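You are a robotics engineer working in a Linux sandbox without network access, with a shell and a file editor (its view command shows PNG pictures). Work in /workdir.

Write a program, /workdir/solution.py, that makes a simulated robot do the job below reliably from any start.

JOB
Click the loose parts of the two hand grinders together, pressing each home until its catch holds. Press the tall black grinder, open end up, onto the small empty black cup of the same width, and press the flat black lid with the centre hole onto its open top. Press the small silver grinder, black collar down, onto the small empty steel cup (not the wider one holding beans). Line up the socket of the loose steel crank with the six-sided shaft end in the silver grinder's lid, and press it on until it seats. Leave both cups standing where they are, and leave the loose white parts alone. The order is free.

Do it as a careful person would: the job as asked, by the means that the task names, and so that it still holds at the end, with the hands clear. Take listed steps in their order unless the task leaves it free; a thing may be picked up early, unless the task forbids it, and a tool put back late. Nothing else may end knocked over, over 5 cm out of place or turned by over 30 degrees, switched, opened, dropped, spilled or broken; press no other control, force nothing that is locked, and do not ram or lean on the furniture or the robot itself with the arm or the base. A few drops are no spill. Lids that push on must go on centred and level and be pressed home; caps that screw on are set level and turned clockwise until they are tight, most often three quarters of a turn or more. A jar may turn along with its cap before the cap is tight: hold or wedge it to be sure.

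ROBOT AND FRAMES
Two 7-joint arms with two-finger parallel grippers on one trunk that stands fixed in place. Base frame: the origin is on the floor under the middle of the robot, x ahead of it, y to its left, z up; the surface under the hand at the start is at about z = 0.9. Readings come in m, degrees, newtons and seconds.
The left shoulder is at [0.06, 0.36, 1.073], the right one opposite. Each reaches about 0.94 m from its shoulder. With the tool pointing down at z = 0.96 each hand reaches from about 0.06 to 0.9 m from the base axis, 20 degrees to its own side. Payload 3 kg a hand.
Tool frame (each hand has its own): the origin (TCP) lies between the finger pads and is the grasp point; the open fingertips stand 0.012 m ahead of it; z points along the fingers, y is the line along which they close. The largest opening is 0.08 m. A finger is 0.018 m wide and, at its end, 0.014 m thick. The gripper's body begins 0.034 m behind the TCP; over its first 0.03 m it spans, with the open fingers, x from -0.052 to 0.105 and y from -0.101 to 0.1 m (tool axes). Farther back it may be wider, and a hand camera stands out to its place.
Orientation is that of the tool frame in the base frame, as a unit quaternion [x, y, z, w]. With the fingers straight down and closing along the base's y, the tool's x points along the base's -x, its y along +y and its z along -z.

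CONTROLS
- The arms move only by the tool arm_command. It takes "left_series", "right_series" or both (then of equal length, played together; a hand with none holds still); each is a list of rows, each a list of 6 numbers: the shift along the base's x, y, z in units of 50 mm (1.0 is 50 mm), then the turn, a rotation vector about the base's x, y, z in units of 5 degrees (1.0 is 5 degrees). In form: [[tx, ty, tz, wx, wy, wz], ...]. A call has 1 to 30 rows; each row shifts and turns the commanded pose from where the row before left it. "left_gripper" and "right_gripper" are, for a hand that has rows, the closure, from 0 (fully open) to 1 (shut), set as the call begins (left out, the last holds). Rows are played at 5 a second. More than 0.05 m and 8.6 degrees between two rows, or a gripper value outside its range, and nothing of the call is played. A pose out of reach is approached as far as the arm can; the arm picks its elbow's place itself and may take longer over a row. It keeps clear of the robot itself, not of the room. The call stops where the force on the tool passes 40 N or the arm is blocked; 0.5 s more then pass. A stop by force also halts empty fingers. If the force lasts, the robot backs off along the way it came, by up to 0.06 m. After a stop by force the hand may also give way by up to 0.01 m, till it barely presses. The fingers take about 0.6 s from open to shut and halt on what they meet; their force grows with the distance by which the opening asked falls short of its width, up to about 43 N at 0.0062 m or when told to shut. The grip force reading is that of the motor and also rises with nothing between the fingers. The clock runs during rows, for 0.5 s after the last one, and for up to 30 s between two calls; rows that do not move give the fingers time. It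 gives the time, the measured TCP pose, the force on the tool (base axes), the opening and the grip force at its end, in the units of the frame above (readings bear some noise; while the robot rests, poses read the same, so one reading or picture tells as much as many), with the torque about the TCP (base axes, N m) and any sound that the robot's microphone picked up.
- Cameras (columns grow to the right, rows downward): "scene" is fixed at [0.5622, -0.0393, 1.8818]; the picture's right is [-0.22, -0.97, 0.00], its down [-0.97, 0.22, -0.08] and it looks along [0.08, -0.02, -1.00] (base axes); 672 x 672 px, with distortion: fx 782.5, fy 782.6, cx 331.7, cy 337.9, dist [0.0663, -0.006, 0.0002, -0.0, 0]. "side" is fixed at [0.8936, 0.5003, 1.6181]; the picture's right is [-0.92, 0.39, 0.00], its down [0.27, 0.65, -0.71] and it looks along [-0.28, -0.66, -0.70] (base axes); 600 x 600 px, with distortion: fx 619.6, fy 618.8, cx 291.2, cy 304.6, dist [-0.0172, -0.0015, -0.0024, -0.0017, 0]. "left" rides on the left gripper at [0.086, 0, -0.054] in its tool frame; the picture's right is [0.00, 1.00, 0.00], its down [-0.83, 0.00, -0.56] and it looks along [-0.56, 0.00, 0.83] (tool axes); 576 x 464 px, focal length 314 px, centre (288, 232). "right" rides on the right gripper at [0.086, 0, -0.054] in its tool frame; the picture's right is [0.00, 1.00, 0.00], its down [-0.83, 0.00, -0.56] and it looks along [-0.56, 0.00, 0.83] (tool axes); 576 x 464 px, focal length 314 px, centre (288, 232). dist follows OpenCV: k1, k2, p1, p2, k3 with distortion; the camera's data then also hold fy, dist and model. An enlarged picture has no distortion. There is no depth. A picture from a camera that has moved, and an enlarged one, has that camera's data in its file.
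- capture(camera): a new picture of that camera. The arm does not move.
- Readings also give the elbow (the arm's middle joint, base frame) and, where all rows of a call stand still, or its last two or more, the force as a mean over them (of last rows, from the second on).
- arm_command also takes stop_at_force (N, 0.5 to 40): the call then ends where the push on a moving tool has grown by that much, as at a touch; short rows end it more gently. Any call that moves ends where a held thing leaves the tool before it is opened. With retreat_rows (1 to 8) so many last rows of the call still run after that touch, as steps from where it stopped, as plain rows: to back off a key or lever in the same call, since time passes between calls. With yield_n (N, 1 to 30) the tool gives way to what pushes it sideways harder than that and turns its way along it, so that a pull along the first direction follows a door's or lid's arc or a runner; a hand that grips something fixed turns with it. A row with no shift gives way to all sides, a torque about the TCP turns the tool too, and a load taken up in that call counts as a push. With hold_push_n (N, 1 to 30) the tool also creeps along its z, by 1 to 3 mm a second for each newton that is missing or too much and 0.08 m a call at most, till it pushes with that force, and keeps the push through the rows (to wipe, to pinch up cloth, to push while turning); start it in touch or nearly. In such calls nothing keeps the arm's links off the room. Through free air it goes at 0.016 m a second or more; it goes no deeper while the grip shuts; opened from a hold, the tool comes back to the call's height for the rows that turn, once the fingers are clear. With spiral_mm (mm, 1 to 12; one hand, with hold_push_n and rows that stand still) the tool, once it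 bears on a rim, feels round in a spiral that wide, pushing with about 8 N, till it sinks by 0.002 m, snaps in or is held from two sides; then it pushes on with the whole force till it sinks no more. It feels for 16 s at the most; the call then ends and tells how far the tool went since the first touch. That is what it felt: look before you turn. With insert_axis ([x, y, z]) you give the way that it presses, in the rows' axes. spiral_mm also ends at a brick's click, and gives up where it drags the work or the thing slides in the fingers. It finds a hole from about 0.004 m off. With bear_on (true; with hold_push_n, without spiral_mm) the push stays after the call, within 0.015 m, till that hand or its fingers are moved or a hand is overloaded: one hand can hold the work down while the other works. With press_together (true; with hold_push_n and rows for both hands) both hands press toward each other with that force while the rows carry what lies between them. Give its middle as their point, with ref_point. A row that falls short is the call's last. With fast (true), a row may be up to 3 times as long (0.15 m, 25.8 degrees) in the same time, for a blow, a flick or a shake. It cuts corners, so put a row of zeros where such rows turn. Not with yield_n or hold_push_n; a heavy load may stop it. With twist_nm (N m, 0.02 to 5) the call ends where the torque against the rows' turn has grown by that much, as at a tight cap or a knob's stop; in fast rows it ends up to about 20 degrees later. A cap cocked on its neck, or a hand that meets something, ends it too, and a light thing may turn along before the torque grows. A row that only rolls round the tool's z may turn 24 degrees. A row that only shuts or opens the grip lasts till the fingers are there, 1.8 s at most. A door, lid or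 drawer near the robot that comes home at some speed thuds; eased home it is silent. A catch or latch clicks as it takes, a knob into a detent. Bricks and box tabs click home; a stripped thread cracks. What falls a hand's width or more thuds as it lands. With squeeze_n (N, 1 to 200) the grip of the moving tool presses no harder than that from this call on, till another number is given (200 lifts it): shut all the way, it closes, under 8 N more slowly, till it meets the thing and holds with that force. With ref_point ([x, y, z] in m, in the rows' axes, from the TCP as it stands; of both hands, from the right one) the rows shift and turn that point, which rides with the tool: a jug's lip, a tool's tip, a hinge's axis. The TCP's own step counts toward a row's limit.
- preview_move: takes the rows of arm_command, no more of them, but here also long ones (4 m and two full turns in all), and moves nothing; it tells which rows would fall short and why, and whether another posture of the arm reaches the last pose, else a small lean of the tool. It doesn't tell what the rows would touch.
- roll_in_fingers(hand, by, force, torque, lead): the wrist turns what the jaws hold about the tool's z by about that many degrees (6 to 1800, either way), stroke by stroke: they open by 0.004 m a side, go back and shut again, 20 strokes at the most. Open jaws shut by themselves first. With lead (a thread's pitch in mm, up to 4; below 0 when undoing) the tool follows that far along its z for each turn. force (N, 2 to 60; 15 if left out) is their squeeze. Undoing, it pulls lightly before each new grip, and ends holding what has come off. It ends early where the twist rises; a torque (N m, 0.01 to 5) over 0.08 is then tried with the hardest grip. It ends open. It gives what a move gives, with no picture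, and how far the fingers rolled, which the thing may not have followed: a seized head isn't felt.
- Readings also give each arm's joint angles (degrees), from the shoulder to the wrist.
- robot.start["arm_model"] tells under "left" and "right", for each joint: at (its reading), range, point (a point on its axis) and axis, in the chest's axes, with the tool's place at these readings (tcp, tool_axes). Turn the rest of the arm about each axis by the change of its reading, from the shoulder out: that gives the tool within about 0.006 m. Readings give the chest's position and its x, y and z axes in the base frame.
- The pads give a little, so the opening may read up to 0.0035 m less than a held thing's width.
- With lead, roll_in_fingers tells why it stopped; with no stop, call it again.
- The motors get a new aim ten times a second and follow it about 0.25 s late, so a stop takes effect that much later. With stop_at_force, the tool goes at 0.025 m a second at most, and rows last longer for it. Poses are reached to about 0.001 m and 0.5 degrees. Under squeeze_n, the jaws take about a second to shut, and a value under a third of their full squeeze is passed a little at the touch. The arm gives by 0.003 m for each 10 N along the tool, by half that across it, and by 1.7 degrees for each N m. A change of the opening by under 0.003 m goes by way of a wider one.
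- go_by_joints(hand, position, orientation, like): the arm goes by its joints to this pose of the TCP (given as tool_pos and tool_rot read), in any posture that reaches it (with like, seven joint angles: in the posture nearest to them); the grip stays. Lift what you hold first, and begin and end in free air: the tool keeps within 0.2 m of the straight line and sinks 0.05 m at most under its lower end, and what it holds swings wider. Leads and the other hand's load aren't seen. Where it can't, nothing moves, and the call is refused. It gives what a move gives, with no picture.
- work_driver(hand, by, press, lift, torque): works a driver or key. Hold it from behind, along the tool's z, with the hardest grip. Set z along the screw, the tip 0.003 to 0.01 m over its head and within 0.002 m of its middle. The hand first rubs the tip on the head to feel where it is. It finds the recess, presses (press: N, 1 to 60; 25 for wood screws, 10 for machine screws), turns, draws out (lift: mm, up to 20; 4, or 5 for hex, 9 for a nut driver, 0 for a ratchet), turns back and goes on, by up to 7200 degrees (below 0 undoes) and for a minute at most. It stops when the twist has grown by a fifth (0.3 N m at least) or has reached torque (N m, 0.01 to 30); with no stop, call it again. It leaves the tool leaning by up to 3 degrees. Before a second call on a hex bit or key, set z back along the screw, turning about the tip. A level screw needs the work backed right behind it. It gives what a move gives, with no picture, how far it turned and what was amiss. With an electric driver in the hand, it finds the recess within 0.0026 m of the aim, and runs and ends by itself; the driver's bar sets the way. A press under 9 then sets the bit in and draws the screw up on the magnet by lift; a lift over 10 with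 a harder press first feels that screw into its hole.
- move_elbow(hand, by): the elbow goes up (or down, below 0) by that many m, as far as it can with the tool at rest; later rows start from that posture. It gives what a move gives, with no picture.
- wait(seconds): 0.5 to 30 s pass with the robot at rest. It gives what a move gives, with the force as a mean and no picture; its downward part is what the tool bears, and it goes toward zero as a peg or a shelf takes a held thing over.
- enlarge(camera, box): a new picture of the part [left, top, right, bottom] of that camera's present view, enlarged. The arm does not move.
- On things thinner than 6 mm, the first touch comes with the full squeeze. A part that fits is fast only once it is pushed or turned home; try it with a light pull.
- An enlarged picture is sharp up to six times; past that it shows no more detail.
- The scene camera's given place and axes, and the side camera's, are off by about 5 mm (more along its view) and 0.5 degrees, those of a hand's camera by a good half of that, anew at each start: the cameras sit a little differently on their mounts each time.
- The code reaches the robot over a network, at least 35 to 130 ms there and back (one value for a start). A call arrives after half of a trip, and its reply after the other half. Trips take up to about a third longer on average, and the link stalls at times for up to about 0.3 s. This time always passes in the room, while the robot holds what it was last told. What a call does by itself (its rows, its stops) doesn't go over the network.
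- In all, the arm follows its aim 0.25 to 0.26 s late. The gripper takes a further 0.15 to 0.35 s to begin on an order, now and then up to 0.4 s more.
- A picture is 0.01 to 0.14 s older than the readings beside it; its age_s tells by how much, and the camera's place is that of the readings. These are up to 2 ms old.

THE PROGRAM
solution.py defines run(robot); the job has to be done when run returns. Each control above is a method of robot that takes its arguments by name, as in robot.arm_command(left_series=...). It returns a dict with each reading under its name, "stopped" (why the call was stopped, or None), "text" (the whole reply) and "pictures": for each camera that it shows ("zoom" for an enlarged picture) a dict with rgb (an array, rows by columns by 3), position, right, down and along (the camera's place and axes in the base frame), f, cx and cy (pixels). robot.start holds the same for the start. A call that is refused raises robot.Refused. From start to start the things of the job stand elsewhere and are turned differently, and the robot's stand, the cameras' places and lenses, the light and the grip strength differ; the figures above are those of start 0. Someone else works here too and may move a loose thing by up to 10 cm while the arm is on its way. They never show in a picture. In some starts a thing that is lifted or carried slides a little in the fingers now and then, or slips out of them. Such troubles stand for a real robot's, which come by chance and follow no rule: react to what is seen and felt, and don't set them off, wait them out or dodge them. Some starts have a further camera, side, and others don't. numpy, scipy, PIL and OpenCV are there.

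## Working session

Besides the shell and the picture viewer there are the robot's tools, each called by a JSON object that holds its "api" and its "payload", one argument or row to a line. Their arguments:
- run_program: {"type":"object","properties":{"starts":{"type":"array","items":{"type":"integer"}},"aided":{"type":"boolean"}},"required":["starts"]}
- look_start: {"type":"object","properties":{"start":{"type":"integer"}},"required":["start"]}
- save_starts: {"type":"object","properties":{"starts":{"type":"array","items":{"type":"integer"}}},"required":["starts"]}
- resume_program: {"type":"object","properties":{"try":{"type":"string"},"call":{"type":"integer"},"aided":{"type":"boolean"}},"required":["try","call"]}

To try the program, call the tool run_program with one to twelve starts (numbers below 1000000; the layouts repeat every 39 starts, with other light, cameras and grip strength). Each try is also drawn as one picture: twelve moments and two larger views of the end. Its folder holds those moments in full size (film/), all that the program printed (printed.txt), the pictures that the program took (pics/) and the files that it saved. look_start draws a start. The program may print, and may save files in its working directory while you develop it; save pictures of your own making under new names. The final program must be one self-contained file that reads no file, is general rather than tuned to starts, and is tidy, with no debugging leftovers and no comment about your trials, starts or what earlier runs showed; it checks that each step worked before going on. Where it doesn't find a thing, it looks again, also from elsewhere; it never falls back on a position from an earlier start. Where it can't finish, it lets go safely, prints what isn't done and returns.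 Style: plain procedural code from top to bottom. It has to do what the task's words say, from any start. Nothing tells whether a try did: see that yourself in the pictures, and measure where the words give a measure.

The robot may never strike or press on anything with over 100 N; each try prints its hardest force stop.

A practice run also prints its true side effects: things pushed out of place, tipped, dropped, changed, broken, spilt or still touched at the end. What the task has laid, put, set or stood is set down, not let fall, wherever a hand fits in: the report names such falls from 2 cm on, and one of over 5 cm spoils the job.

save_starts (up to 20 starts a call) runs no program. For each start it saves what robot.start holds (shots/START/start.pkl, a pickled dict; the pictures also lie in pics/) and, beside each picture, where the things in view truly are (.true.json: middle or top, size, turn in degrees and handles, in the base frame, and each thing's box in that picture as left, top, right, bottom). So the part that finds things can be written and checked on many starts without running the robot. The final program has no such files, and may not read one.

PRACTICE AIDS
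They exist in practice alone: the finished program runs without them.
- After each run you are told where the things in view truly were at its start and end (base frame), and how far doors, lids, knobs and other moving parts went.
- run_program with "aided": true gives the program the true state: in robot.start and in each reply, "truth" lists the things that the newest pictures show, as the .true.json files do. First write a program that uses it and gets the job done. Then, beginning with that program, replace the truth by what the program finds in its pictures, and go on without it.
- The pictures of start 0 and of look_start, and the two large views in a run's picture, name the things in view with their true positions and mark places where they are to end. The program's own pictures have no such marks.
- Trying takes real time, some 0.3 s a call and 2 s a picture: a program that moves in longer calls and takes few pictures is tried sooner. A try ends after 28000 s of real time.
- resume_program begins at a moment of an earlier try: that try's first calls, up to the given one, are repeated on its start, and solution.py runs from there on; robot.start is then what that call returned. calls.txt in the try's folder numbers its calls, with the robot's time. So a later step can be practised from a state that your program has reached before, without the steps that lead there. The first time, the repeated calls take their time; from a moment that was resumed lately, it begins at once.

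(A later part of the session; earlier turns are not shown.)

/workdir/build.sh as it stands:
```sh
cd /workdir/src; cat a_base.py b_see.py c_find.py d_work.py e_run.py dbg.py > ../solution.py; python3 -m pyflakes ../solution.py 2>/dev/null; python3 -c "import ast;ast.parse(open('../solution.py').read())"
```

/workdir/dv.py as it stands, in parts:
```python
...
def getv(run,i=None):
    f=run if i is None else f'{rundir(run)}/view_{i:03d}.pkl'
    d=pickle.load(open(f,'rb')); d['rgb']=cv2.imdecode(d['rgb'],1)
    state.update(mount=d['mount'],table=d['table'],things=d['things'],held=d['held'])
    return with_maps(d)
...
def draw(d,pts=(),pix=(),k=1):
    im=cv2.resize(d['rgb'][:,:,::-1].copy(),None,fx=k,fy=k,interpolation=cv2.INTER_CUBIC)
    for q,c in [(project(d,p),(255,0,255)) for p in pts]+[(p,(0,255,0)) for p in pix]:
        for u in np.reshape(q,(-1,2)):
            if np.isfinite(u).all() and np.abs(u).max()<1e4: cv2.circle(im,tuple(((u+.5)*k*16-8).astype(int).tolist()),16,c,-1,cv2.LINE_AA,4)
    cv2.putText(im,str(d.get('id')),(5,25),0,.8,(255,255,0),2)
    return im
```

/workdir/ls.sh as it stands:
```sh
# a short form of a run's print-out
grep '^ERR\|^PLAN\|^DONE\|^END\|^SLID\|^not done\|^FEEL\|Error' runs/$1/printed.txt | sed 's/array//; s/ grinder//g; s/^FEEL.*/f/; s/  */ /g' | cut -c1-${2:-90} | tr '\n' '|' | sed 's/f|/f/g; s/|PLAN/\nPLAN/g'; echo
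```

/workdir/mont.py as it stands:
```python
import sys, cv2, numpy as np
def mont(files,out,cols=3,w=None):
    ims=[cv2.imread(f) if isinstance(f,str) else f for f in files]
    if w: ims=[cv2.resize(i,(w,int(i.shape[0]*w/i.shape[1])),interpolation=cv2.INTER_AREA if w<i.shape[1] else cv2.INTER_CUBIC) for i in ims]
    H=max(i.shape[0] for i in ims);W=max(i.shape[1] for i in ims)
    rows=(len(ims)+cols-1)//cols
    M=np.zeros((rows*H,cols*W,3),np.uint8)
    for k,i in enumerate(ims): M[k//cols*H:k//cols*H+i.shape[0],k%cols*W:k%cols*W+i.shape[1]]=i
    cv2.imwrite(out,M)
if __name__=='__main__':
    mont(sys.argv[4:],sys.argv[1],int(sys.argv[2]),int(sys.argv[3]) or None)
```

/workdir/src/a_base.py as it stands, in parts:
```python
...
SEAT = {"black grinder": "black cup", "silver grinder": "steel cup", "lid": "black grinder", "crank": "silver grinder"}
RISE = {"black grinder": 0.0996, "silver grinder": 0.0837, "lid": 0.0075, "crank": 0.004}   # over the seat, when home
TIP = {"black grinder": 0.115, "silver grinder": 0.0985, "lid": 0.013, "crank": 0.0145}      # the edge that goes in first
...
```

{"api": "resume_program", "payload": {
  "try": "032_start9",
  "call": 130
}}

```text
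start 9: the program ran to its end; ended at 332 s after 18 calls; force stops 0; side effects: none; picture: runs/033_start9/film.png
truly, at the start (base frame, m): tall grinder catch cup middle [0.735, 0.065, 0.926], turned 114.0 degrees; tall coffee grinder middle [0.76, -0.04, 0.973], turned 90.0 degrees; small grinder catch cup middle [0.684, -0.055, 0.926], turned -141.0 degrees; small grinder hex drive middle [0.74, -0.3, 0.998], turned 90.0 degrees; small grinder lid middle [0.74, -0.3, 1.0], turned 90.0 degrees; small coffee grinder middle [0.74, -0.3, 0.961], turned 90.0 degrees; plunger middle [0.649, 0.405, 1.023], turned 110.0 degrees; small grinder crank handle middle [0.61, -0.181, 0.902], turned 90.0 degrees; small grinder crank knob middle [0.61, -0.13, 0.923], turned to -0.0 degrees (shut 0.0, open 360.0); tall grinder lid middle [0.72, 0.23, 0.906], turned 90.0 degrees; coffee press middle [0.64, 0.43, 0.986], turned 110.0 degrees; glass succulent planter middle [0.64, -0.61, 0.942], turned 90.0 degrees; tall grinder shaft middle [0.76, -0.04, 0.957], turned to -0.0 degrees (shut 0.0, open 360.0); small grinder click washer middle [0.875, -0.192, 0.902], turned 105.0 degrees
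truly, at the end (base frame, m): tall grinder catch cup middle [0.735, 0.065, 0.926], turned 114.0 degrees; tall coffee grinder middle [0.735, 0.065, 1.002], turned 102.0 degrees; small grinder catch cup middle [0.684, -0.055, 0.926], turned -141.0 degrees; small grinder hex drive middle [0.74, -0.3, 0.998], turned 90.0 degrees; tall grinder lid middle [0.735, 0.065, 1.055], turned -6.0 degrees; small grinder crank knob middle [0.61, -0.13, 0.923], turned to -0.0 degrees (shut 0.0, open 360.0); plunger middle [0.649, 0.405, 1.023], turned 110.0 degrees; small grinder crank handle middle [0.61, -0.181, 0.902], turned 90.0 degrees; steel dosing cup middle [1.0, 0.12, 0.93], turned 90.0 degrees; small grinder ring burr middle [0.893, -0.146, 0.907], turned -12.0 degrees; small grinder cone burr middle [0.893, -0.146, 0.908], turned 110.0 degrees; coffee press middle [0.64, 0.43, 0.986], turned 110.0 degrees; small grinder click washer middle [0.875, -0.192, 0.902], turned 105.0 degrees; kitchen scale middle [0.94, 0.31, 0.909], turned 90.0 degrees; small grinder lid middle [0.74, -0.3, 1.0], turned 90.0 degrees; small grinder adjustment nut middle [0.905, -0.212, 0.903], turned 130.0 degrees
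truly, parts that move: small grinder crank knob turns from 0 (shut) to 360 (open) degrees: -0 at the start, -0 to -0 on the way, -0 at the end; tall grinder shaft turns from 0 (shut) to 360 (open) degrees: -0 at the start, -0 to -0 on the way, 0 at the end; kitchen scale tare button slides from 0 (shut) to 2 (open) mm: -0 at the start, -0 to -0 on the way, -0 at the end
```

```bash
cd /workdir; cut -c1-150 runs/033_start9/printed.txt | head -20; python3 -c "
from dv import *
mont([draw(getv('033_start9',i)) for i in (301,302)],'t.png',2)
"
```

```text
306.8 l 0.7077 0.0768 1.1021 [-23.9   0.1 -34.9] F -0.5 -0.4 0.4 T -0.01 -0.01 -0.01 g 0.0 e [ 0.4 -0.4  0.2]   
309.2 l 0.7364 0.0644 1.092 [-24.1   0.2   0.2] F -0.2 -0.3 0.3 T 0.01 0.0 0.01 g 0.0 e [ 1.7 -0.6  0.1]   
312.7 l 0.7341 0.0639 1.0738 [-24.1   0.2   0.2] F 0.8 -0.5 0.4 T 0.01 -0.02 -0.01 g 0.0 e [-1.3 -0.9 31.8] {'stop_at_force': 10} stopped in row 15 (l
314.1 l 0.7349 0.0645 1.0837 [-24.1   0.2   0.2] F -0.1 -0.6 -0.6 T 0.01 0.01 0.01 g 0.0 e [ 0.8  0.6 -0.1]   
318.0 l 0.7349 0.0643 1.0736 [-24.1   0.4  -0.3] F 0.4 -0.3 4.5 T -0.07 0.06 -0.03 g 0.0 e [ 0.5  0.2 39.8] {'stop_at_force': 30} stopped in row 17 (l
319.4 l 0.7339 0.0647 1.0829 [-24.1   0.5  -0.2] F 0.0 0.0 0.1 T 0.0 0.02 0.01 g 0.0 e [-1.   0.4 -0.7]   
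323.4 l 0.7351 0.0638 1.0738 [-23.9   0.3  -0.3] F 0.9 0.1 2.3 T -0.01 -0.01 0.0 g 0.0 e [ 0.6 -0.7 40.5] {'stop_at_force': 30} stopped in row 17 (lef
324.7 l 0.7342 0.064 1.0823 [-24.    0.3  -0.3] F -0.3 -0.2 0.1 T 0.01 0.0 -0.04 g 0.0 e [-0.9  0.2 -1.5]   
326.5 l 0.734 0.064 1.0751 [-23.9   0.3  -0.3] F -0.6 -0.2 0.0 T -0.02 0.0 0.03 g 0.0 e [-0.7  0.1 -8.1] {'hold_push_n': 3, 'insert_axis': [0, 0, -1]}
328.2 l 0.7336 0.0642 1.0738 [-23.9   0.2  -0.4] F 0.1 -0.9 3.0 T -0.04 0.02 -0.01 g 0.0 e [-0.4  0.2 -1.3] {'hold_push_n': 3, 'insert_axis': [0, 0, -
TIP [-0.0011 -0.0008  0.0099]
330.0 l 0.7339 0.0641 1.1015 [-23.9   0.3  -0.3] F 0.1 0.9 -0.5 T 0.03 0.01 0.01 g 0.0 e [ 0.3 -0.1 -2.3]   
332.4 l 0.7067 0.0765 1.1013 [-23.8   0.  -35. ] F -0.3 -0.3 -0.7 T 0.02 -0.02 0.0 g 0.0 e [-0.6 -0.7 -0.6]   
                                                                                                                                                      
```

View /workdir/t.png

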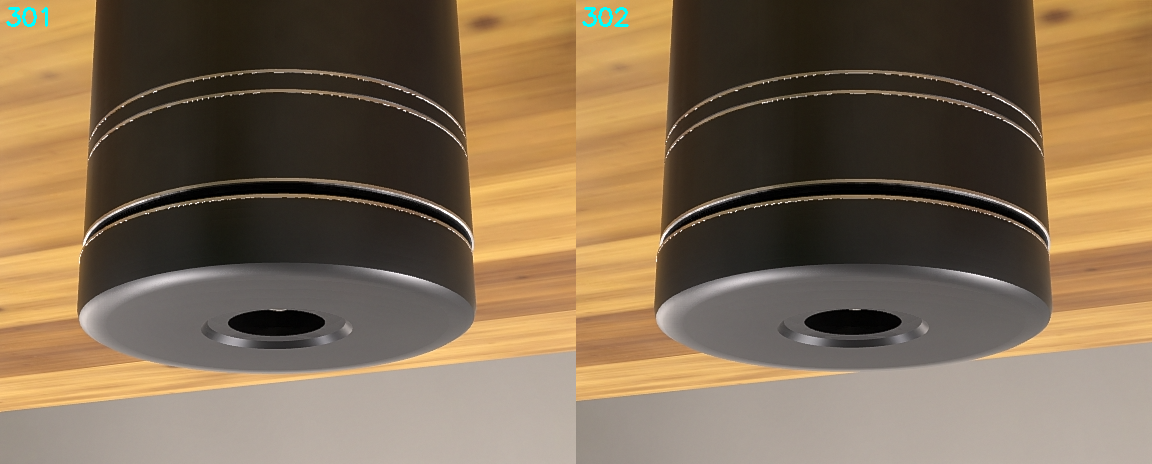

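```bash
cd /workdir; sed -i 's/"lid": 0.0075, "crank": 0.004/"lid": 0.0095, "crank": 0.004/' src/a_base.py; sh build.sh; python3 -m pyflakes solution.py 2>/dev/null | head
```

```text
(no output)
```

{"api": "run_program", "payload": {
  "starts": [11,12,13,14,15,16,17,18,19]
}}

```text
start 11: the program ran to its end; ended at 697 s after 251 calls; force stops 0; side effects: none; picture: runs/034_start11/film.png
truly, at the start (base frame, m): tall grinder catch cup middle [0.884, 0.183, 0.926], turned -16.0 degrees; tall coffee grinder middle [0.76, -0.04, 0.973], turned 90.0 degrees; small grinder catch cup middle [0.615, -0.284, 0.926], turned -78.0 degrees; small grinder lid middle [0.74, -0.3, 1.0], turned 90.0 degrees; small coffee grinder middle [0.74, -0.3, 0.961], turned 90.0 degrees; plunger middle [0.649, 0.405, 1.023], turned 110.0 degrees; small grinder crank handle middle [0.61, -0.181, 0.902], turned 90.0 degrees; small grinder crank knob middle [0.61, -0.13, 0.923], turned to -0.0 degrees (shut 0.0, open 360.0); glass succulent planter middle [0.64, -0.61, 0.942], turned 90.0 degrees; coffee press middle [0.64, 0.43, 0.986], turned 110.0 degrees; tall grinder lid middle [0.72, 0.23, 0.906], turned 90.0 degrees
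truly, at the end (base frame, m): tall grinder catch cup middle [0.884, 0.183, 0.926], turned -16.0 degrees; tall coffee grinder middle [0.884, 0.183, 1.002], turned 150.0 degrees; small grinder catch cup middle [0.546, -0.344, 0.926], turned -77.0 degrees; small grinder hex drive middle [0.546, -0.344, 1.027], turned 102.0 degrees; small grinder lid middle [0.546, -0.344, 1.03], turned 102.0 degrees; small grinder crank handle middle [0.592, -0.359, 1.037], turned -18.0 degrees; small coffee grinder middle [0.546, -0.344, 0.99], turned 102.0 degrees; small grinder crank knob middle [0.636, -0.374, 1.067], turned to 0.1 degrees (shut 0.0, open 360.0); plunger middle [0.649, 0.405, 1.023], turned 110.0 degrees; coffee press middle [0.64, 0.43, 0.986], turned 110.0 degrees
truly, parts that move: small grinder crank knob turns from 0 (shut) to 360 (open) degrees: -0 at the start, -0 to 0.1 on the way, 0.1 at the end; tall grinder shaft turns from 0 (shut) to 360 (open) degrees: -0 at the start, -0 to -0 on the way, -0 at the end; kitchen scale tare button slides from 0 (shut) to 2 (open) mm: -0 at the start, -0 to -0 on the way, -0 at the end; tall grinder burr spring slides from 0 (shut) to 2 (open) mm: 0 at the start, 0 to 0 on the way, 0 at the end

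start 12: the program ran to its end; ended at 607 s after 245 calls; force stops 0; side effects: none; picture: runs/034_start12/film.png
truly, at the start (base frame, m): tall grinder catch cup middle [0.654, 0.177, 0.926], turned -7.0 degrees; tall coffee grinder middle [0.71, 0.01, 0.973], turned 90.0 degrees; small grinder catch cup middle [0.795, -0.253, 0.926], turned 58.0 degrees; small grinder hex drive middle [0.69, -0.25, 0.998], turned 90.0 degrees; small grinder lid middle [0.69, -0.25, 1.0], turned 90.0 degrees; small grinder crank handle middle [0.56, -0.131, 0.902], turned 90.0 degrees; small coffee grinder middle [0.69, -0.25, 0.961], turned 90.0 degrees; small grinder crank knob middle [0.56, -0.08, 0.923], turned to -0.0 degrees (shut 0.0, open 360.0); tall grinder lid middle [0.67, 0.28, 0.906], turned 90.0 degrees; tall grinder shaft middle [0.71, 0.01, 0.957], turned to -0.0 degrees (shut 0.0, open 360.0); plunger middle [0.599, 0.455, 1.023], turned 110.0 degrees; coffee press middle [0.59, 0.48, 0.986], turned 110.0 degrees; glass succulent planter middle [0.59, -0.56, 0.942], turned 90.0 degrees; small grinder click washer middle [0.826, -0.141, 0.902], turned 105.0 degrees; steel dosing cup middle [0.95, 0.17, 0.93], turned 90.0 degrees; kitchen scale middle [0.89, 0.36, 0.909], turned 90.0 degrees
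truly, at the end (base frame, m): tall grinder catch cup middle [0.654, 0.177, 0.926], turned -7.0 degrees; tall coffee grinder middle [0.654, 0.177, 1.002], turned 102.0 degrees; small grinder catch cup middle [0.795, -0.253, 0.926], turned 58.0 degrees; small grinder hex drive middle [0.796, -0.253, 1.027], turned 71.0 degrees; plunger middle [0.599, 0.455, 1.023], turned 110.0 degrees; coffee press middle [0.59, 0.48, 0.986], turned 110.0 degrees; tall grinder lid middle [0.654, 0.177, 1.054], turned 54.0 degrees; glass succulent planter middle [0.59, -0.56, 0.942], turned 90.0 degrees
truly, parts that move: small grinder crank knob turns from 0 (shut) to 360 (open) degrees: -0 at the start, -0.1 to -0 on the way, -0.1 at the end; tall grinder shaft turns from 0 (shut) to 360 (open) degrees: -0 at the start, -0 to -0 on the way, -0 at the end; kitchen scale tare button slides from 0 (shut) to 2 (open) mm: -0 at the start, -0 to -0 on the way, -0 at the end

start 13: the program ran to its end; ended at 681 s after 243 calls; force stops 0; side effects: none; picture: runs/034_start13/film.png
truly, at the start (base frame, m): tall grinder catch cup middle [0.834, 0.13, 0.926], turned 164.0 degrees; tall coffee grinder middle [0.71, -0.04, 0.973], turned 90.0 degrees; small grinder catch cup middle [0.688, -0.124, 0.926], turned -6.0 degrees; small grinder hex drive middle [0.69, -0.3, 0.998], turned 90.0 degrees; small grinder lid middle [0.69, -0.3, 1.0], turned 90.0 degrees; small coffee grinder middle [0.69, -0.3, 0.961], turned 90.0 degrees; plunger middle [0.599, 0.405, 1.023], turned 110.0 degrees; small grinder crank handle middle [0.56, -0.181, 0.902], turned 90.0 degrees; small grinder crank knob middle [0.56, -0.13, 0.923], turned to -0.0 degrees (shut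 0.0, open 360.0); tall grinder lid middle [0.67, 0.23, 0.906], turned 90.0 degrees; coffee press middle [0.59, 0.43, 0.986], turned 110.0 degrees; tall grinder shaft middle [0.71, -0.04, 0.957], turned to -0.0 degrees (shut 0.0, open 360.0); tall grinder ring burr middle [0.71, -0.04, 0.918], turned 90.0 degrees; tall grinder cone burr middle [0.71, -0.04, 0.918], turned 90.0 degrees; small grinder click washer middle [0.826, -0.191, 0.902], turned 105.0 degrees; small grinder ring burr middle [0.843, -0.146, 0.907], turned -12.0 degrees
truly, at the end (base frame, m): tall grinder catch cup middle [0.77, 0.141, 0.926], turned 171.0 degrees; tall coffee grinder middle [0.77, 0.141, 1.002], turned 102.0 degrees; small grinder catch cup middle [0.688, -0.124, 0.926], turned -6.0 degrees; small grinder hex drive middle [0.688, -0.124, 1.027], turned 102.0 degrees; plunger middle [0.599, 0.405, 1.023], turned 110.0 degrees; coffee press middle [0.59, 0.43, 0.986], turned 110.0 degrees; small grinder lid middle [0.688, -0.124, 1.03], turned 102.0 degrees
truly, parts that move: small grinder crank knob turns from 0 (shut) to 360 (open) degrees: -0 at the start, -0 to -0 on the way, -0 at the end; tall grinder shaft turns from 0 (shut) to 360 (open) degrees: -0 at the start, -0 to -0 on the way, 0 at the end; kitchen scale tare button slides from 0 (shut) to 2 (open) mm: -0 at the start, -0 to -0 on the way, -0 at the end; small grinder shaft turns from 0 (shut) to 360 (open) degrees: -0 at the start, -0 to -0 on the way, 0 at the end; tall grinder burr spring slides from 0 (shut) to 2 (open) mm: 0 at the start, 0 to 0 on the way, 0 at the end

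start 14: the program ran to its end; ended at 639 s after 238 calls; force stops 0; side effects: none; picture: runs/034_start14/film.png
truly, at the start (base frame, m): tall grinder catch cup middle [0.585, -0.051, 0.926], turned -86.0 degrees; tall coffee grinder middle [0.71, -0.04, 0.973], turned 90.0 degrees; small grinder catch cup middle [0.915, -0.173, 0.926], turned 168.0 degrees; small grinder hex drive middle [0.69, -0.3, 0.998], turned 90.0 degrees; small grinder lid middle [0.69, -0.3, 1.0], turned 90.0 degrees; small coffee grinder middle [0.69, -0.3, 0.961], turned 90.0 degrees; small grinder crank handle middle [0.56, -0.181, 0.902], turned 90.0 degrees; small grinder crank knob middle [0.56, -0.13, 0.923], turned to -0.0 degrees (shut 0.0, open 360.0); tall grinder shaft middle [0.71, -0.04, 0.957], turned to -0.0 degrees (shut 0.0, open 360.0); plunger middle [0.599, 0.405, 1.023], turned 110.0 degrees; tall grinder lid middle [0.67, 0.23, 0.906], turned 90.0 degrees; glass succulent planter middle [0.59, -0.61, 0.942], turned 90.0 degrees; coffee press middle [0.59, 0.43, 0.986], turned 110.0 degrees
truly, at the end (base frame, m): tall grinder catch cup middle [0.584, -0.052, 0.926], turned -86.0 degrees; tall coffee grinder middle [0.584, -0.052, 1.002], turned 102.0 degrees; small grinder catch cup middle [0.915, -0.173, 0.926], turned 168.0 degrees; small grinder hex drive middle [0.915, -0.173, 1.027], turned 102.0 degrees; plunger middle [0.599, 0.405, 1.023], turned 110.0 degrees; coffee press middle [0.59, 0.43, 0.986], turned 110.0 degrees; tall grinder lid middle [0.584, -0.052, 1.054], turned -138.0 degrees
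truly, parts that move: small grinder crank knob turns from 0 (shut) to 360 (open) degrees: -0 at the start, -0 to 0.1 on the way, 0.1 at the end; tall grinder shaft turns from 0 (shut) to 360 (open) degrees: -0 at the start, -0 to -0 on the way, 0 at the end; kitchen scale tare button slides from 0 (shut) to 2 (open) mm: -0 at the start, -0 to -0 on the way, -0 at the end; small grinder shaft turns from 0 (shut) to 360 (open) degrees: -0 at the start, -0 to -0 on the way, -0 at the end; tall grinder burr spring slides from 0 (shut) to 2 (open) mm: 0 at the start, 0 to 0 on the way, 0 at the end

start 15: the program ran to its end; ended at 670 s after 246 calls; force stops 0; side effects: none; picture: runs/034_start15/film.png
truly, at the start (base frame, m): tall grinder catch cup middle [0.856, 0.002, 0.926], turned 98.0 degrees; tall coffee grinder middle [0.76, 0.01, 0.973], turned 90.0 degrees; small grinder catch cup middle [0.629, -0.011, 0.926], turned 89.0 degrees; small grinder hex drive middle [0.74, -0.25, 0.998], turned 90.0 degrees; small grinder lid middle [0.74, -0.25, 1.0], turned 90.0 degrees; small coffee grinder middle [0.74, -0.25, 0.961], turned 90.0 degrees; small grinder crank handle middle [0.61, -0.131, 0.902], turned 90.0 degrees; small grinder crank knob middle [0.61, -0.08, 0.923], turned to -0.0 degrees (shut 0.0, open 360.0); tall grinder shaft middle [0.76, 0.01, 0.957], turned to -0.0 degrees (shut 0.0, open 360.0); plunger middle [0.649, 0.455, 1.023], turned 110.0 degrees; tall grinder lid middle [0.72, 0.28, 0.906], turned 90.0 degrees; tall grinder ring burr middle [0.76, 0.01, 0.918], turned 90.0 degrees; tall grinder cone burr middle [0.76, 0.01, 0.918], turned 90.0 degrees; glass succulent planter middle [0.64, -0.56, 0.942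], turned 90.0 degrees; small grinder click washer middle [0.876, -0.141, 0.902], turned 105.0 degrees; small grinder adjustment nut middle [0.905, -0.162, 0.903], turned 130.0 degrees
truly, at the end (base frame, m): tall grinder catch cup middle [0.856, 0.003, 0.926], turned 98.0 degrees; tall coffee grinder middle [0.856, 0.003, 1.002], turned 90.0 degrees; small grinder catch cup middle [0.629, -0.011, 0.926], turned 89.0 degrees; small grinder hex drive middle [0.63, -0.011, 1.027], turned 94.0 degrees; plunger middle [0.649, 0.455, 1.023], turned 110.0 degrees; coffee press middle [0.64, 0.48, 0.986], turned 110.0 degrees
truly, parts that move: small grinder crank knob turns from 0 (shut) to 360 (open) degrees: -0 at the start, -0.3 to -0 on the way, -0.3 at the end; tall grinder shaft turns from 0 (shut) to 360 (open) degrees: -0 at the start, -0 to -0 on the way, -0 at the end; tall grinder burr spring slides from 0 (shut) to 2 (open) mm: 0 at the start, 0 to 0 on the way, 0 at the end

start 16: the program ran to its end; ended at 610 s after 215 calls; force stops 0; side effects: none; picture: runs/034_start16/film.png
truly, at the start (base frame, m): tall grinder catch cup middle [0.675, 0.196, 0.926], turned 167.0 degrees; tall coffee grinder middle [0.76, 0.01, 0.973], turned 90.0 degrees; small grinder catch cup middle [0.649, -0.296, 0.926], turned -132.0 degrees; small grinder hex drive middle [0.74, -0.25, 0.998], turned 90.0 degrees; small grinder lid middle [0.74, -0.25, 1.0], turned 90.0 degrees; small coffee grinder middle [0.74, -0.25, 0.961], turned 90.0 degrees; plunger middle [0.649, 0.455, 1.023], turned 110.0 degrees; tall grinder lid middle [0.72, 0.28, 0.906], turned 90.0 degrees; small grinder crank knob middle [0.61, -0.08, 0.923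], turned to -0.0 degrees (shut 0.0, open 360.0); small grinder crank handle middle [0.61, -0.131, 0.902], turned 90.0 degrees; glass succulent planter middle [0.64, -0.56, 0.942], turned 90.0 degrees; tall grinder shaft middle [0.76, 0.01, 0.957], turned to -0.0 degrees (shut 0.0, open 360.0); coffee press middle [0.64, 0.48, 0.986], turned 110.0 degrees; tall grinder ring burr middle [0.76, 0.01, 0.918], turned 90.0 degrees; tall grinder cone burr middle [0.76, 0.01, 0.918], turned 90.0 degrees
truly, at the end (base frame, m): tall grinder catch cup middle [0.675, 0.195, 0.926], turned 167.0 degrees; tall coffee grinder middle [0.675, 0.195, 1.002], turned 102.0 degrees; small grinder catch cup middle [0.649, -0.295, 0.926], turned -132.0 degrees; small grinder hex drive middle [0.649, -0.295, 1.027], turned 90.0 degrees; plunger middle [0.649, 0.455, 1.023], turned 110.0 degrees; small grinder lid middle [0.649, -0.295, 1.03], turned 90.0 degrees; small grinder crank handle middle [0.691, -0.27, 1.037], turned 31.0 degrees; small coffee grinder middle [0.649, -0.295, 0.99], turned 90.0 degrees; tall grinder lid middle [0.675, 0.195, 1.054], turned 160.0 degrees; coffee press middle [0.64, 0.48, 0.986], turned 110.0 degrees; small grinder crank knob middle [0.731, -0.246, 1.067], turned to -0.1 degrees (shut 0.0, open 360.0); tall grinder shaft middle [0.675, 0.195, 0.987], turned to -0.0 degrees (shut 0.0, open 360.0)
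truly, parts that move: small grinder crank knob turns from 0 (shut) to 360 (open) degrees: -0 at the start, -0.1 to -0 on the way, -0.1 at the end; tall grinder shaft turns from 0 (shut) to 360 (open) degrees: -0 at the start, -0 to -0 on the way, -0 at the end

start 17: the program ran to its end; ended at 620 s after 232 calls; force stops 0; side effects: none; picture: runs/034_start17/film.png
truly, at the start (base frame, m): tall grinder catch cup middle [0.623, 0.227, 0.926], turned 146.0 degrees; tall coffee grinder middle [0.76, 0.01, 0.973], turned 90.0 degrees; small grinder catch cup middle [0.762, -0.056, 0.926], turned -101.0 degrees; small grinder hex drive middle [0.74, -0.25, 0.998], turned 90.0 degrees; small grinder lid middle [0.74, -0.25, 1.0], turned 90.0 degrees; plunger middle [0.649, 0.455, 1.023], turned 110.0 degrees; small coffee grinder middle [0.74, -0.25, 0.961], turned 90.0 degrees; coffee press middle [0.64, 0.48, 0.986], turned 110.0 degrees; tall grinder lid middle [0.72, 0.28, 0.906], turned 90.0 degrees; small grinder crank handle middle [0.61, -0.131, 0.902], turned 90.0 degrees; small grinder crank knob middle [0.61, -0.08, 0.923], turned to -0.0 degrees (shut 0.0, open 360.0); glass succulent planter middle [0.64, -0.56, 0.942], turned 90.0 degrees; tall grinder shaft middle [0.76, 0.01, 0.957], turned to -0.0 degrees (shut 0.0, open 360.0); small grinder click washer middle [0.875, -0.142, 0.902], turned 105.0 degrees; tall grinder ring burr middle [0.76, 0.01, 0.918], turned 90.0 degrees; tall grinder cone burr middle [0.76, 0.01, 0.918], turned 90.0 degrees
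truly, at the end (base frame, m): tall grinder catch cup middle [0.623, 0.227, 0.926], turned 146.0 degrees; tall coffee grinder middle [0.623, 0.227, 1.002], turned 114.0 degrees; small grinder catch cup middle [0.761, -0.057, 0.926], turned -101.0 degrees; small grinder hex drive middle [0.761, -0.057, 1.027], turned 102.0 degrees; tall grinder lid middle [0.623, 0.227, 1.055], turned 89.0 degrees; plunger middle [0.649, 0.455, 1.023], turned 110.0 degrees; coffee press middle [0.64, 0.48, 0.986], turned 110.0 degrees
truly, parts that move: small grinder crank knob turns from 0 (shut) to 360 (open) degrees: -0 at the start, -0 to -0 on the way, 0 at the end; tall grinder shaft turns from 0 (shut) to 360 (open) degrees: -0 at the start, -0 to -0 on the way, 0 at the end; kitchen scale tare button slides from 0 (shut) to 2 (open) mm: -0 at the start, -0 to -0 on the way, -0 at the end; small grinder shaft turns from 0 (shut) to 360 (open) degrees: -0 at the start, -0 to -0 on the way, -0 at the end

start 18: the program ran to its end; ended at 669 s after 289 calls; force stops 0; side effects: none; picture: runs/034_start18/film.png
truly, at the start (base frame, m): tall grinder catch cup middle [0.57, 0.106, 0.926], turned 166.0 degrees; tall coffee grinder middle [0.71, 0.01, 0.973], turned 90.0 degrees; small grinder catch cup middle [0.617, -0.219, 0.926], turned 81.0 degrees; small grinder hex drive middle [0.69, -0.25, 0.998], turned 90.0 degrees; small grinder lid middle [0.69, -0.25, 1.0], turned 90.0 degrees; small coffee grinder middle [0.69, -0.25, 0.961], turned 90.0 degrees; tall grinder shaft middle [0.71, 0.01, 0.957], turned to -0.0 degrees (shut 0.0, open 360.0); glass succulent planter middle [0.59, -0.56, 0.942], turned 90.0 degrees; small grinder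 crank knob middle [0.56, -0.08, 0.923], turned to -0.0 degrees (shut 0.0, open 360.0); tall grinder lid middle [0.67, 0.28, 0.906], turned 90.0 degrees; plunger middle [0.599, 0.455, 1.023], turned 110.0 degrees; small grinder crank handle middle [0.56, -0.131, 0.902], turned 90.0 degrees; coffee press middle [0.59, 0.48, 0.986], turned 110.0 degrees
truly, at the end (base frame, m): tall grinder catch cup middle [0.57, 0.106, 0.926], turned 166.0 degrees; tall coffee grinder middle [0.57, 0.106, 1.002], turned 90.0 degrees; small grinder catch cup middle [0.617, -0.218, 0.926], turned 81.0 degrees; small grinder hex drive middle [0.617, -0.218, 1.027], turned 90.0 degrees; plunger middle [0.599, 0.455, 1.023], turned 110.0 degrees; small grinder lid middle [0.617, -0.218, 1.03], turned 90.0 degrees; coffee press middle [0.59, 0.48, 0.986], turned 110.0 degrees; tall grinder lid middle [0.57, 0.106, 1.054], turned 174.0 degrees; small grinder crank handle middle [0.662, -0.2, 1.037], turned 22.0 degrees; small coffee grinder middle [0.617, -0.218, 0.99], turned 90.0 degrees; small grinder crank knob middle [0.705, -0.183, 1.067], turned to 0.1 degrees (shut 0.0, open 360.0); glass succulent planter middle [0.59, -0.56, 0.942], turned 90.0 degrees
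truly, parts that move: tall grinder shaft turns from 0 (shut) to 360 (open) degrees: -0 at the start, -0 to -0 on the way, -0 at the end; small grinder crank knob turns from 0 (shut) to 360 (open) degrees: -0 at the start, -0 to 0.1 on the way, 0.1 at the end; kitchen scale tare button slides from 0 (shut) to 2 (open) mm: -0 at the start, -0 to -0 on the way, -0 at the end; small grinder shaft turns from 0 (shut) to 360 (open) degrees: -0 at the start, -0 to -0 on the way, -0 at the end

start 19: the program did not end by itself; ended at 94 s after 36 calls; force stops 0; side effects: none; picture: runs/034_start19/film.png
truly, at the start (base frame, m): tall grinder catch cup middle [0.641, 0.172, 0.926], turned -112.0 degrees; tall coffee grinder middle [0.76, -0.04, 0.973], turned 90.0 degrees; small grinder catch cup middle [0.637, -0.391, 0.926], turned -179.0 degrees; small grinder hex drive middle [0.74, -0.3, 0.998], turned 90.0 degrees; plunger middle [0.649, 0.405, 1.023], turned 110.0 degrees; small grinder lid middle [0.74, -0.3, 1.0], turned 90.0 degrees; small grinder crank handle middle [0.61, -0.181, 0.902], turned 90.0 degrees; small grinder crank knob middle [0.61, -0.13, 0.923], turned to -0.0 degrees (shut 0.0, open 360.0); tall grinder lid middle [0.72, 0.23, 0.906], turned 90.0 degrees; tall grinder shaft middle [0.76, -0.04, 0.957], turned to -0.0 degrees (shut 0.0, open 360.0); small coffee grinder middle [0.74, -0.3, 0.961], turned 90.0 degrees; coffee press middle [0.64, 0.43, 0.986], turned 110.0 degrees; tall grinder ring burr middle [0.76, -0.04, 0.918], turned 90.0 degrees; tall grinder cone burr middle [0.76, -0.04, 0.918], turned 90.0 degrees; glass succulent planter middle [0.64, -0.61, 0.942], turned 90.0 degrees
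truly, at the end (base frame, m): tall grinder catch cup middle [0.641, 0.172, 0.926], turned -112.0 degrees; tall coffee grinder middle [0.76, -0.04, 0.973], turned 90.0 degrees; small grinder catch cup middle [0.58, -0.427, 0.926], turned -180.0 degrees; small grinder hex drive middle [0.74, -0.3, 0.998], turned 90.0 degrees; small grinder lid middle [0.74, -0.3, 1.0], turned 90.0 degrees; small coffee grinder middle [0.74, -0.3, 0.961], turned 90.0 degrees; small grinder crank handle middle [0.61, -0.181, 0.902], turned 90.0 degrees; glass succulent planter middle [0.64, -0.61, 0.942], turned 90.0 degrees; small grinder crank knob middle [0.61, -0.13, 0.923], turned to -0.0 degrees (shut 0.0, open 360.0); plunger middle [0.649, 0.405, 1.023], turned 110.0 degrees; small grinder click washer middle [0.875, -0.192, 0.902], turned 105.0 degrees; small grinder adjustment nut middle [0.905, -0.212, 0.903], turned 130.0 degrees; tall grinder shaft middle [0.76, -0.04, 0.957], turned to -0.0 degrees (shut 0.0, open 360.0); small grinder ring burr middle [0.893, -0.146, 0.907], turned -12.0 degrees; small grinder cone burr middle [0.893, -0.146, 0.908], turned 110.0 degrees; tall grinder ring burr middle [0.76, -0.04, 0.918], turned 90.0 degrees
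truly, parts that move: small grinder crank knob turns from 0 (shut) to 360 (open) degrees: -0 at the start, -0 to -0 on the way, -0 at the end; tall grinder shaft turns from 0 (shut) to 360 (open) degrees: -0 at the start, -0 to -0 on the way, -0 at the end
.249 [0. 0. 0.] F -0.6 -0.7 0.2 T 0.02 -0.02 0.0 g 0.0799 e [-0.2 -0.  -0.6] {'squeeze_n': 200, 'left_gripper': 0.0}  
9.8 l 0.5009 0.3596 1.2444 [-10.   -0.1   9.9] F 0.6 -0.9 -1.0 T 0.0 0.0 0.02 g 0.0799 e [ 0.9 -0.4 -0.6]   
13.0 l 0.5605 0.0991 1.2453 [-0.   0.2 10.1] F -0.3 1.8 -0.2 T 0.0 -0.01 -0.02 g 0.0799 e [ 0.5 -0.9  0.3]   
19.7 l 0.7604 0.1002 1.2446 [-179.8   -0.2   22. ] F 1.0 0.1 0.1 T 0.01 0.0 -0.03 g 0.0799 e [ 0.4  0.2 -0.4]   
22.9 l 0.7612 0.3607 1.245 [-169.8    0.1   22.2] F -0.8 0.4 0.1 T -0.02 -0.02 0.0 g 0.0799 e [1.2 0.7 0. ]   
29.2 l 0.3821 0.3593 1.2498 [-0.2  0.1  0. ] F -0.1 0.5 0.0 T -0.03 -0.01 0.0 g 0.0799 e [ 2.1 -0.7 -0.2]   
30.7 r 0.379 -0.3607 1.2508 [-0.  0.  0.] F -0.1 -0.5 0.1 T -0.01 0.02 -0.01 g 0.0798 e [-0.4 -0.4  0.3] {'squeeze_n': 200, 'right_gripper': 0.0}  
33.1 r 0.4994 -0.3598 1.2437 [10.1 -0.  10.1] F 0.3 -0.4 -0.1 T -0.01 0.0 0.0 g 0.0798 e [-0.6  0.2 -1.3]   
36.6 r 0.5592 -0.0997 1.2447 [0.1 0.  9.8] F -0.6 -1.1 0.0 T 0.01 -0.01 0.0 g 0.0798 e [-0.8  0.3 -0.3]   
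43.3 r 0.76 -0.1004 1.2451 [179.9   0.1  22.1] F -0.2 0.4 -0.1 T -0.01 -0.01 0.0 g 0.0798 e [ 0.  -0.4  0.1]   
46.5 r 0.7603 -0.3602 1.2456 [170.   -0.3  22. ] F -1.0 0.0 -0.4 T -0.02 0.01 -0.04 g 0.0798 e [ 0.3 -0.2  0.6]   
52.9 r 0.3818 -0.3592 1.2494 [0. 0. 0.] F -1.0 0.4 0.2 T 0.0 0.01 0.01 g 0.0798 e [ 1.8  0.8 -0.6]   
   found black cup [0.642 0.174 0.952] 0.48 0.11
   found steel cup [ 0.638 -0.39   0.952] 0.46 0.57
   found lid [0.72  0.23  0.913] 0.54 0.62
   found silver grinder [ 0.74  -0.298  1.006] 0.5 1.38
   found black grinder [ 0.762 -0.04   1.022] 0.45 0.12
71.9 r 0.6339 -0.4067 1.0861 [-102.8    0.2   -0.1] F -0.7 -0.6 -0.2 T 0.02 -0.03 -0.03 g 0.0798 e [-0.1  0.5  0.7]   
   rim 11 [ 636.79 -392.73   23.35] 1.0
75.9 r 0.6486 -0.4126 1.004 [-63.1   0.1  44.8] F -0.6 0.4 -0.3 T -0.01 0.02 -0.03 g 0.0798 e [-0.7 -0.4  1.4]   
   rim 12 [ 623.6  -389.84   23.56] 0.02
79.9 r 0.6895 -0.3921 1.0767 [-3.1 -0.2 15.3] F -0.1 0.9 0.2 T -0.04 -0.01 0.05 g 0.0798 e [-0.1  0.6  0.4]   
   rim 13 [20538.66 16574.45 26188.05] 0.0
84.8 r 0.6439 -0.3814 1.0073 [57.   0.1 29.9] F 0.6 0.0 0.1 T -0.01 0.01 0.0 g 0.0798 e [-0.1 -0.7  0. ]   
   rim 14 [ 619.27 -396.62   23.27] 0.02
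88.7 r 0.6404 -0.4076 1.0848 [ 97.   -0.  -14.9] F 0.3 -0.4 0.0 T 0.03 -0.01 0.04 g 0.0798 e [ 0.3 -0.3 -0.7]   
   rim 15 [ 629.02 -398.72   23.5 ] 0.0
93.6 r 0.6136 -0.3886 1.0027 [177.   -0.3  45.1] F -0.6 -0.1 0.2 T 0.02 0.05 0.01 g 0.0798 e [0.5 0.1 0.1]
```

```bash
cd /workdir; for r in runs/034_*; do echo == $r; sh ls.sh $(basename $r); done
```

```text
== runs/034_start11
ERR the steel cup is not where it was seen
PLAN black left 35 66 100 None|ffDONE black
PLAN silver right 0 1 33 None|fDONE silver
PLAN lid left -30 31 34 None|ffDONE lid
PLAN crank right 0 3 3 None|SLID|ffDONE crank|END set() 1 4 |
== runs/034_start12
PLAN lid left -25 50 112 (([0.6 , 0.06]), None)
PLAN black left 5 2 13 None|ffDONE black
PLAN lid left 0 1 10 None|fDONE lid
PLAN silver right 5 3 9 None|fDONE silver
PLAN crank right 10 6 6 None|fffDONE crank|END set() 0 4 |
== runs/034_start13
PLAN black left 30 13 35 None|ERR the black cup is not where it was seen
PLAN black left 10 5 42 None|fffDONE black
PLAN lid left -35 34 38 None|SLID|fDONE lid
PLAN silver right 0 1 5 None|fDONE silver
PLAN crank right 0 5 5 None|ffDONE crank|END set() 1 4 |
== runs/034_start14
PLAN black right 0 0 69 None|SLID|fffDONE black
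PLAN lid left -30 17 68 None|fDONE lid
PLAN silver right 35 24 51 None|fDONE silver
PLAN crank right 35 29 29 None|fDONE crank|END set() 0 4 |
== runs/034_start15
PLAN black left 35 24 72 None|fDONE black
PLAN lid left -35 45 47 None|fffffSLID|fDONE lid
PLAN silver right 0 0 2 None|fDONE silver
PLAN crank right 0 3 3 None|ffDONE crank|END set() 0 4 |
== runs/034_start16
PLAN black left 15 7 100 None|fffDONE black
PLAN lid left -10 63 88 None|SLID|fDONE lid
PLAN silver right 0 0 25 None|fDONE silver
PLAN crank right -10 24 24 None|ffDONE crank|END set() 0 4 |
== runs/034_start17
PLAN black left 15 6 26 None|fDONE black
PLAN lid left -15 6 19 None|fffDONE lid
PLAN silver right 10 5 13 None|SLID|fffDONE silver
PLAN crank right 15 11 11 None|fffDONE crank|END set() 0 4 |
== runs/034_start18
PLAN black left 5 2 59 None|SLID|fffffSLID|fDONE black
PLAN lid left -20 11 57 None|SLID|ffDONE lid
PLAN silver right 0 0 45 None|ffDONE silver
PLAN crank right -5 42 42 None|fDONE crank|END set() 0 4 |
== runs/034_start19
```

```bash
cd /workdir; ls; wc -l src/*.py; tail -30 runs/034_start19/printed.txt | cut -c1-250
```

```text
build.sh
clutters.pkl
dev.py
dv.py
e1.py
ed.py
ft.py
ft2.py
ft3.py
ft4.py
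g1.py
g2.py
g3.py
g4.py
g5.py
g6.py
g6a.txt
g6b.txt
g7.py
g8.py
hv.py
lg.sh
lib0.py
ls.sh
mkclutter.py
mont.py
pics
plantest.py
res.py
runs
shots
solution.py
src
src_old1
src_old2
src_old3
src_old4
src_old5
start0
t.png
t1.py
t2.py
t3.py
t4.py
t5.py
t6.py
t7.py
t8.py
v
vm.py
   402 src/a_base.py
   426 src/b_see.py
   261 src/c_find.py
   518 src/d_work.py
    20 src/dbg.py
    69 src/e_run.py
    46 src/x_aid.py
     9 src/x_drop.py
    27 src/x_g1.py
   104 src/x_run1.py
    30 src/x_t1.py
    19 src/x_t2.py
    13 src/x_t3.py
    45 src/x_t4.py
    46 src/x_t5.py
    11 src/x_t6.py
    13 src/x_t7.py
  2059 total
3.4 l 0.3794 0.3601 1.249 [-0.  0.  0.] F 0.1 -0.9 -0.6 T -0.04 0.01 -0.01 g 0.0799 e [-0.6  0.1 -1. ]   
5.5 r 0.3786 -0.3608 1.2513 [0. 0. 0.] F 0.0 -0.2 -0.2 T -0.04 -0.01 -0.02 g 0.0798 e [-1.4 -0.8  1.3]   
7.5 l 0.3796 0.36 1.249 [0. 0. 0.] F -0.6 -0.7 0.2 T 0.02 -0.02 0.0 g 0.0799 e [-0.2 -0.  -0.6] {'squeeze_n': 200, 'left_gripper': 0.0}  
9.8 l 0.5009 0.3596 1.2444 [-10.   -0.1   9.9] F 0.6 -0.9 -1.0 T 0.0 0.0 0.02 g 0.0799 e [ 0.9 -0.4 -0.6]   
13.0 l 0.5605 0.0991 1.2453 [-0.   0.2 10.1] F -0.3 1.8 -0.2 T 0.0 -0.01 -0.02 g 0.0799 e [ 0.5 -0.9  0.3]   
19.7 l 0.7604 0.1002 1.2446 [-179.8   -0.2   22. ] F 1.0 0.1 0.1 T 0.01 0.0 -0.03 g 0.0799 e [ 0.4  0.2 -0.4]   
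22.9 l 0.7612 0.3607 1.245 [-169.8    0.1   22.2] F -0.8 0.4 0.1 T -0.02 -0.02 0.0 g 0.0799 e [1.2 0.7 0. ]   
29.2 l 0.3821 0.3593 1.2498 [-0.2  0.1  0. ] F -0.1 0.5 0.0 T -0.03 -0.01 0.0 g 0.0799 e [ 2.1 -0.7 -0.2]   
30.7 r 0.379 -0.3607 1.2508 [-0.  0.  0.] F -0.1 -0.5 0.1 T -0.01 0.02 -0.01 g 0.0798 e [-0.4 -0.4  0.3] {'squeeze_n': 200, 'right_gripper': 0.0}  
33.1 r 0.4994 -0.3598 1.2437 [10.1 -0.  10.1] F 0.3 -0.4 -0.1 T -0.01 0.0 0.0 g 0.0798 e [-0.6  0.2 -1.3]   
36.6 r 0.5592 -0.0997 1.2447 [0.1 0.  9.8] F -0.6 -1.1 0.0 T 0.01 -0.01 0.0 g 0.0798 e [-0.8  0.3 -0.3]   
43.3 r 0.76 -0.1004 1.2451 [179.9   0.1  22.1] F -0.2 0.4 -0.1 T -0.01 -0.01 0.0 g 0.0798 e [ 0.  -0.4  0.1]   
46.5 r 0.7603 -0.3602 1.2456 [170.   -0.3  22. ] F -1.0 0.0 -0.4 T -0.02 0.01 -0.04 g 0.0798 e [ 0.3 -0.2  0.6]   
52.9 r 0.3818 -0.3592 1.2494 [0. 0. 0.] F -1.0 0.4 0.2 T 0.0 0.01 0.01 g 0.0798 e [ 1.8  0.8 -0.6]   
   found black cup [0.642 0.174 0.952] 0.48 0.11
   found steel cup [ 0.638 -0.39   0.952] 0.46 0.57
   found lid [0.72  0.23  0.913] 0.54 0.62
   found silver grinder [ 0.74  -0.298  1.006] 0.5 1.38
   found black grinder [ 0.762 -0.04   1.022] 0.45 0.12
71.9 r 0.6339 -0.4067 1.0861 [-102.8    0.2   -0.1] F -0.7 -0.6 -0.2 T 0.02 -0.03 -0.03 g 0.0798 e [-0.1  0.5  0.7]   
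   rim 11 [ 636.79 -392.73   23.35] 1.0
75.9 r 0.6486 -0.4126 1.004 [-63.1   0.1  44.8] F -0.6 0.4 -0.3 T -0.01 0.02 -0.03 g 0.0798 e [-0.7 -0.4  1.4]   
   rim 12 [ 623.6  -389.84   23.56] 0.02
79.9 r 0.6895 -0.3921 1.0767 [-3.1 -0.2 15.3] F -0.1 0.9 0.2 T -0.04 -0.01 0.05 g 0.0798 e [-0.1  0.6  0.4]   
   rim 13 [20538.66 16574.45 26188.05] 0.0
84.8 r 0.6439 -0.3814 1.0073 [57.   0.1 29.9] F 0.6 0.0 0.1 T -0.01 0.01 0.0 g 0.0798 e [-0.1 -0.7  0. ]   
   rim 14 [ 619.27 -396.62   23.27] 0.02
88.7 r 0.6404 -0.4076 1.0848 [ 97.   -0.  -14.9] F 0.3 -0.4 0.0 T 0.03 -0.01 0.04 g 0.0798 e [ 0.3 -0.3 -0.7]   
   rim 15 [ 629.02 -398.72   23.5 ] 0.0
93.6 r 0.6136 -0.3886 1.0027 [177.   -0.3  45.1] F -0.6 -0.1 0.2 T 0.02 0.05 0.01 g 0.0798 e [0.5 0.1 0.1]   
```

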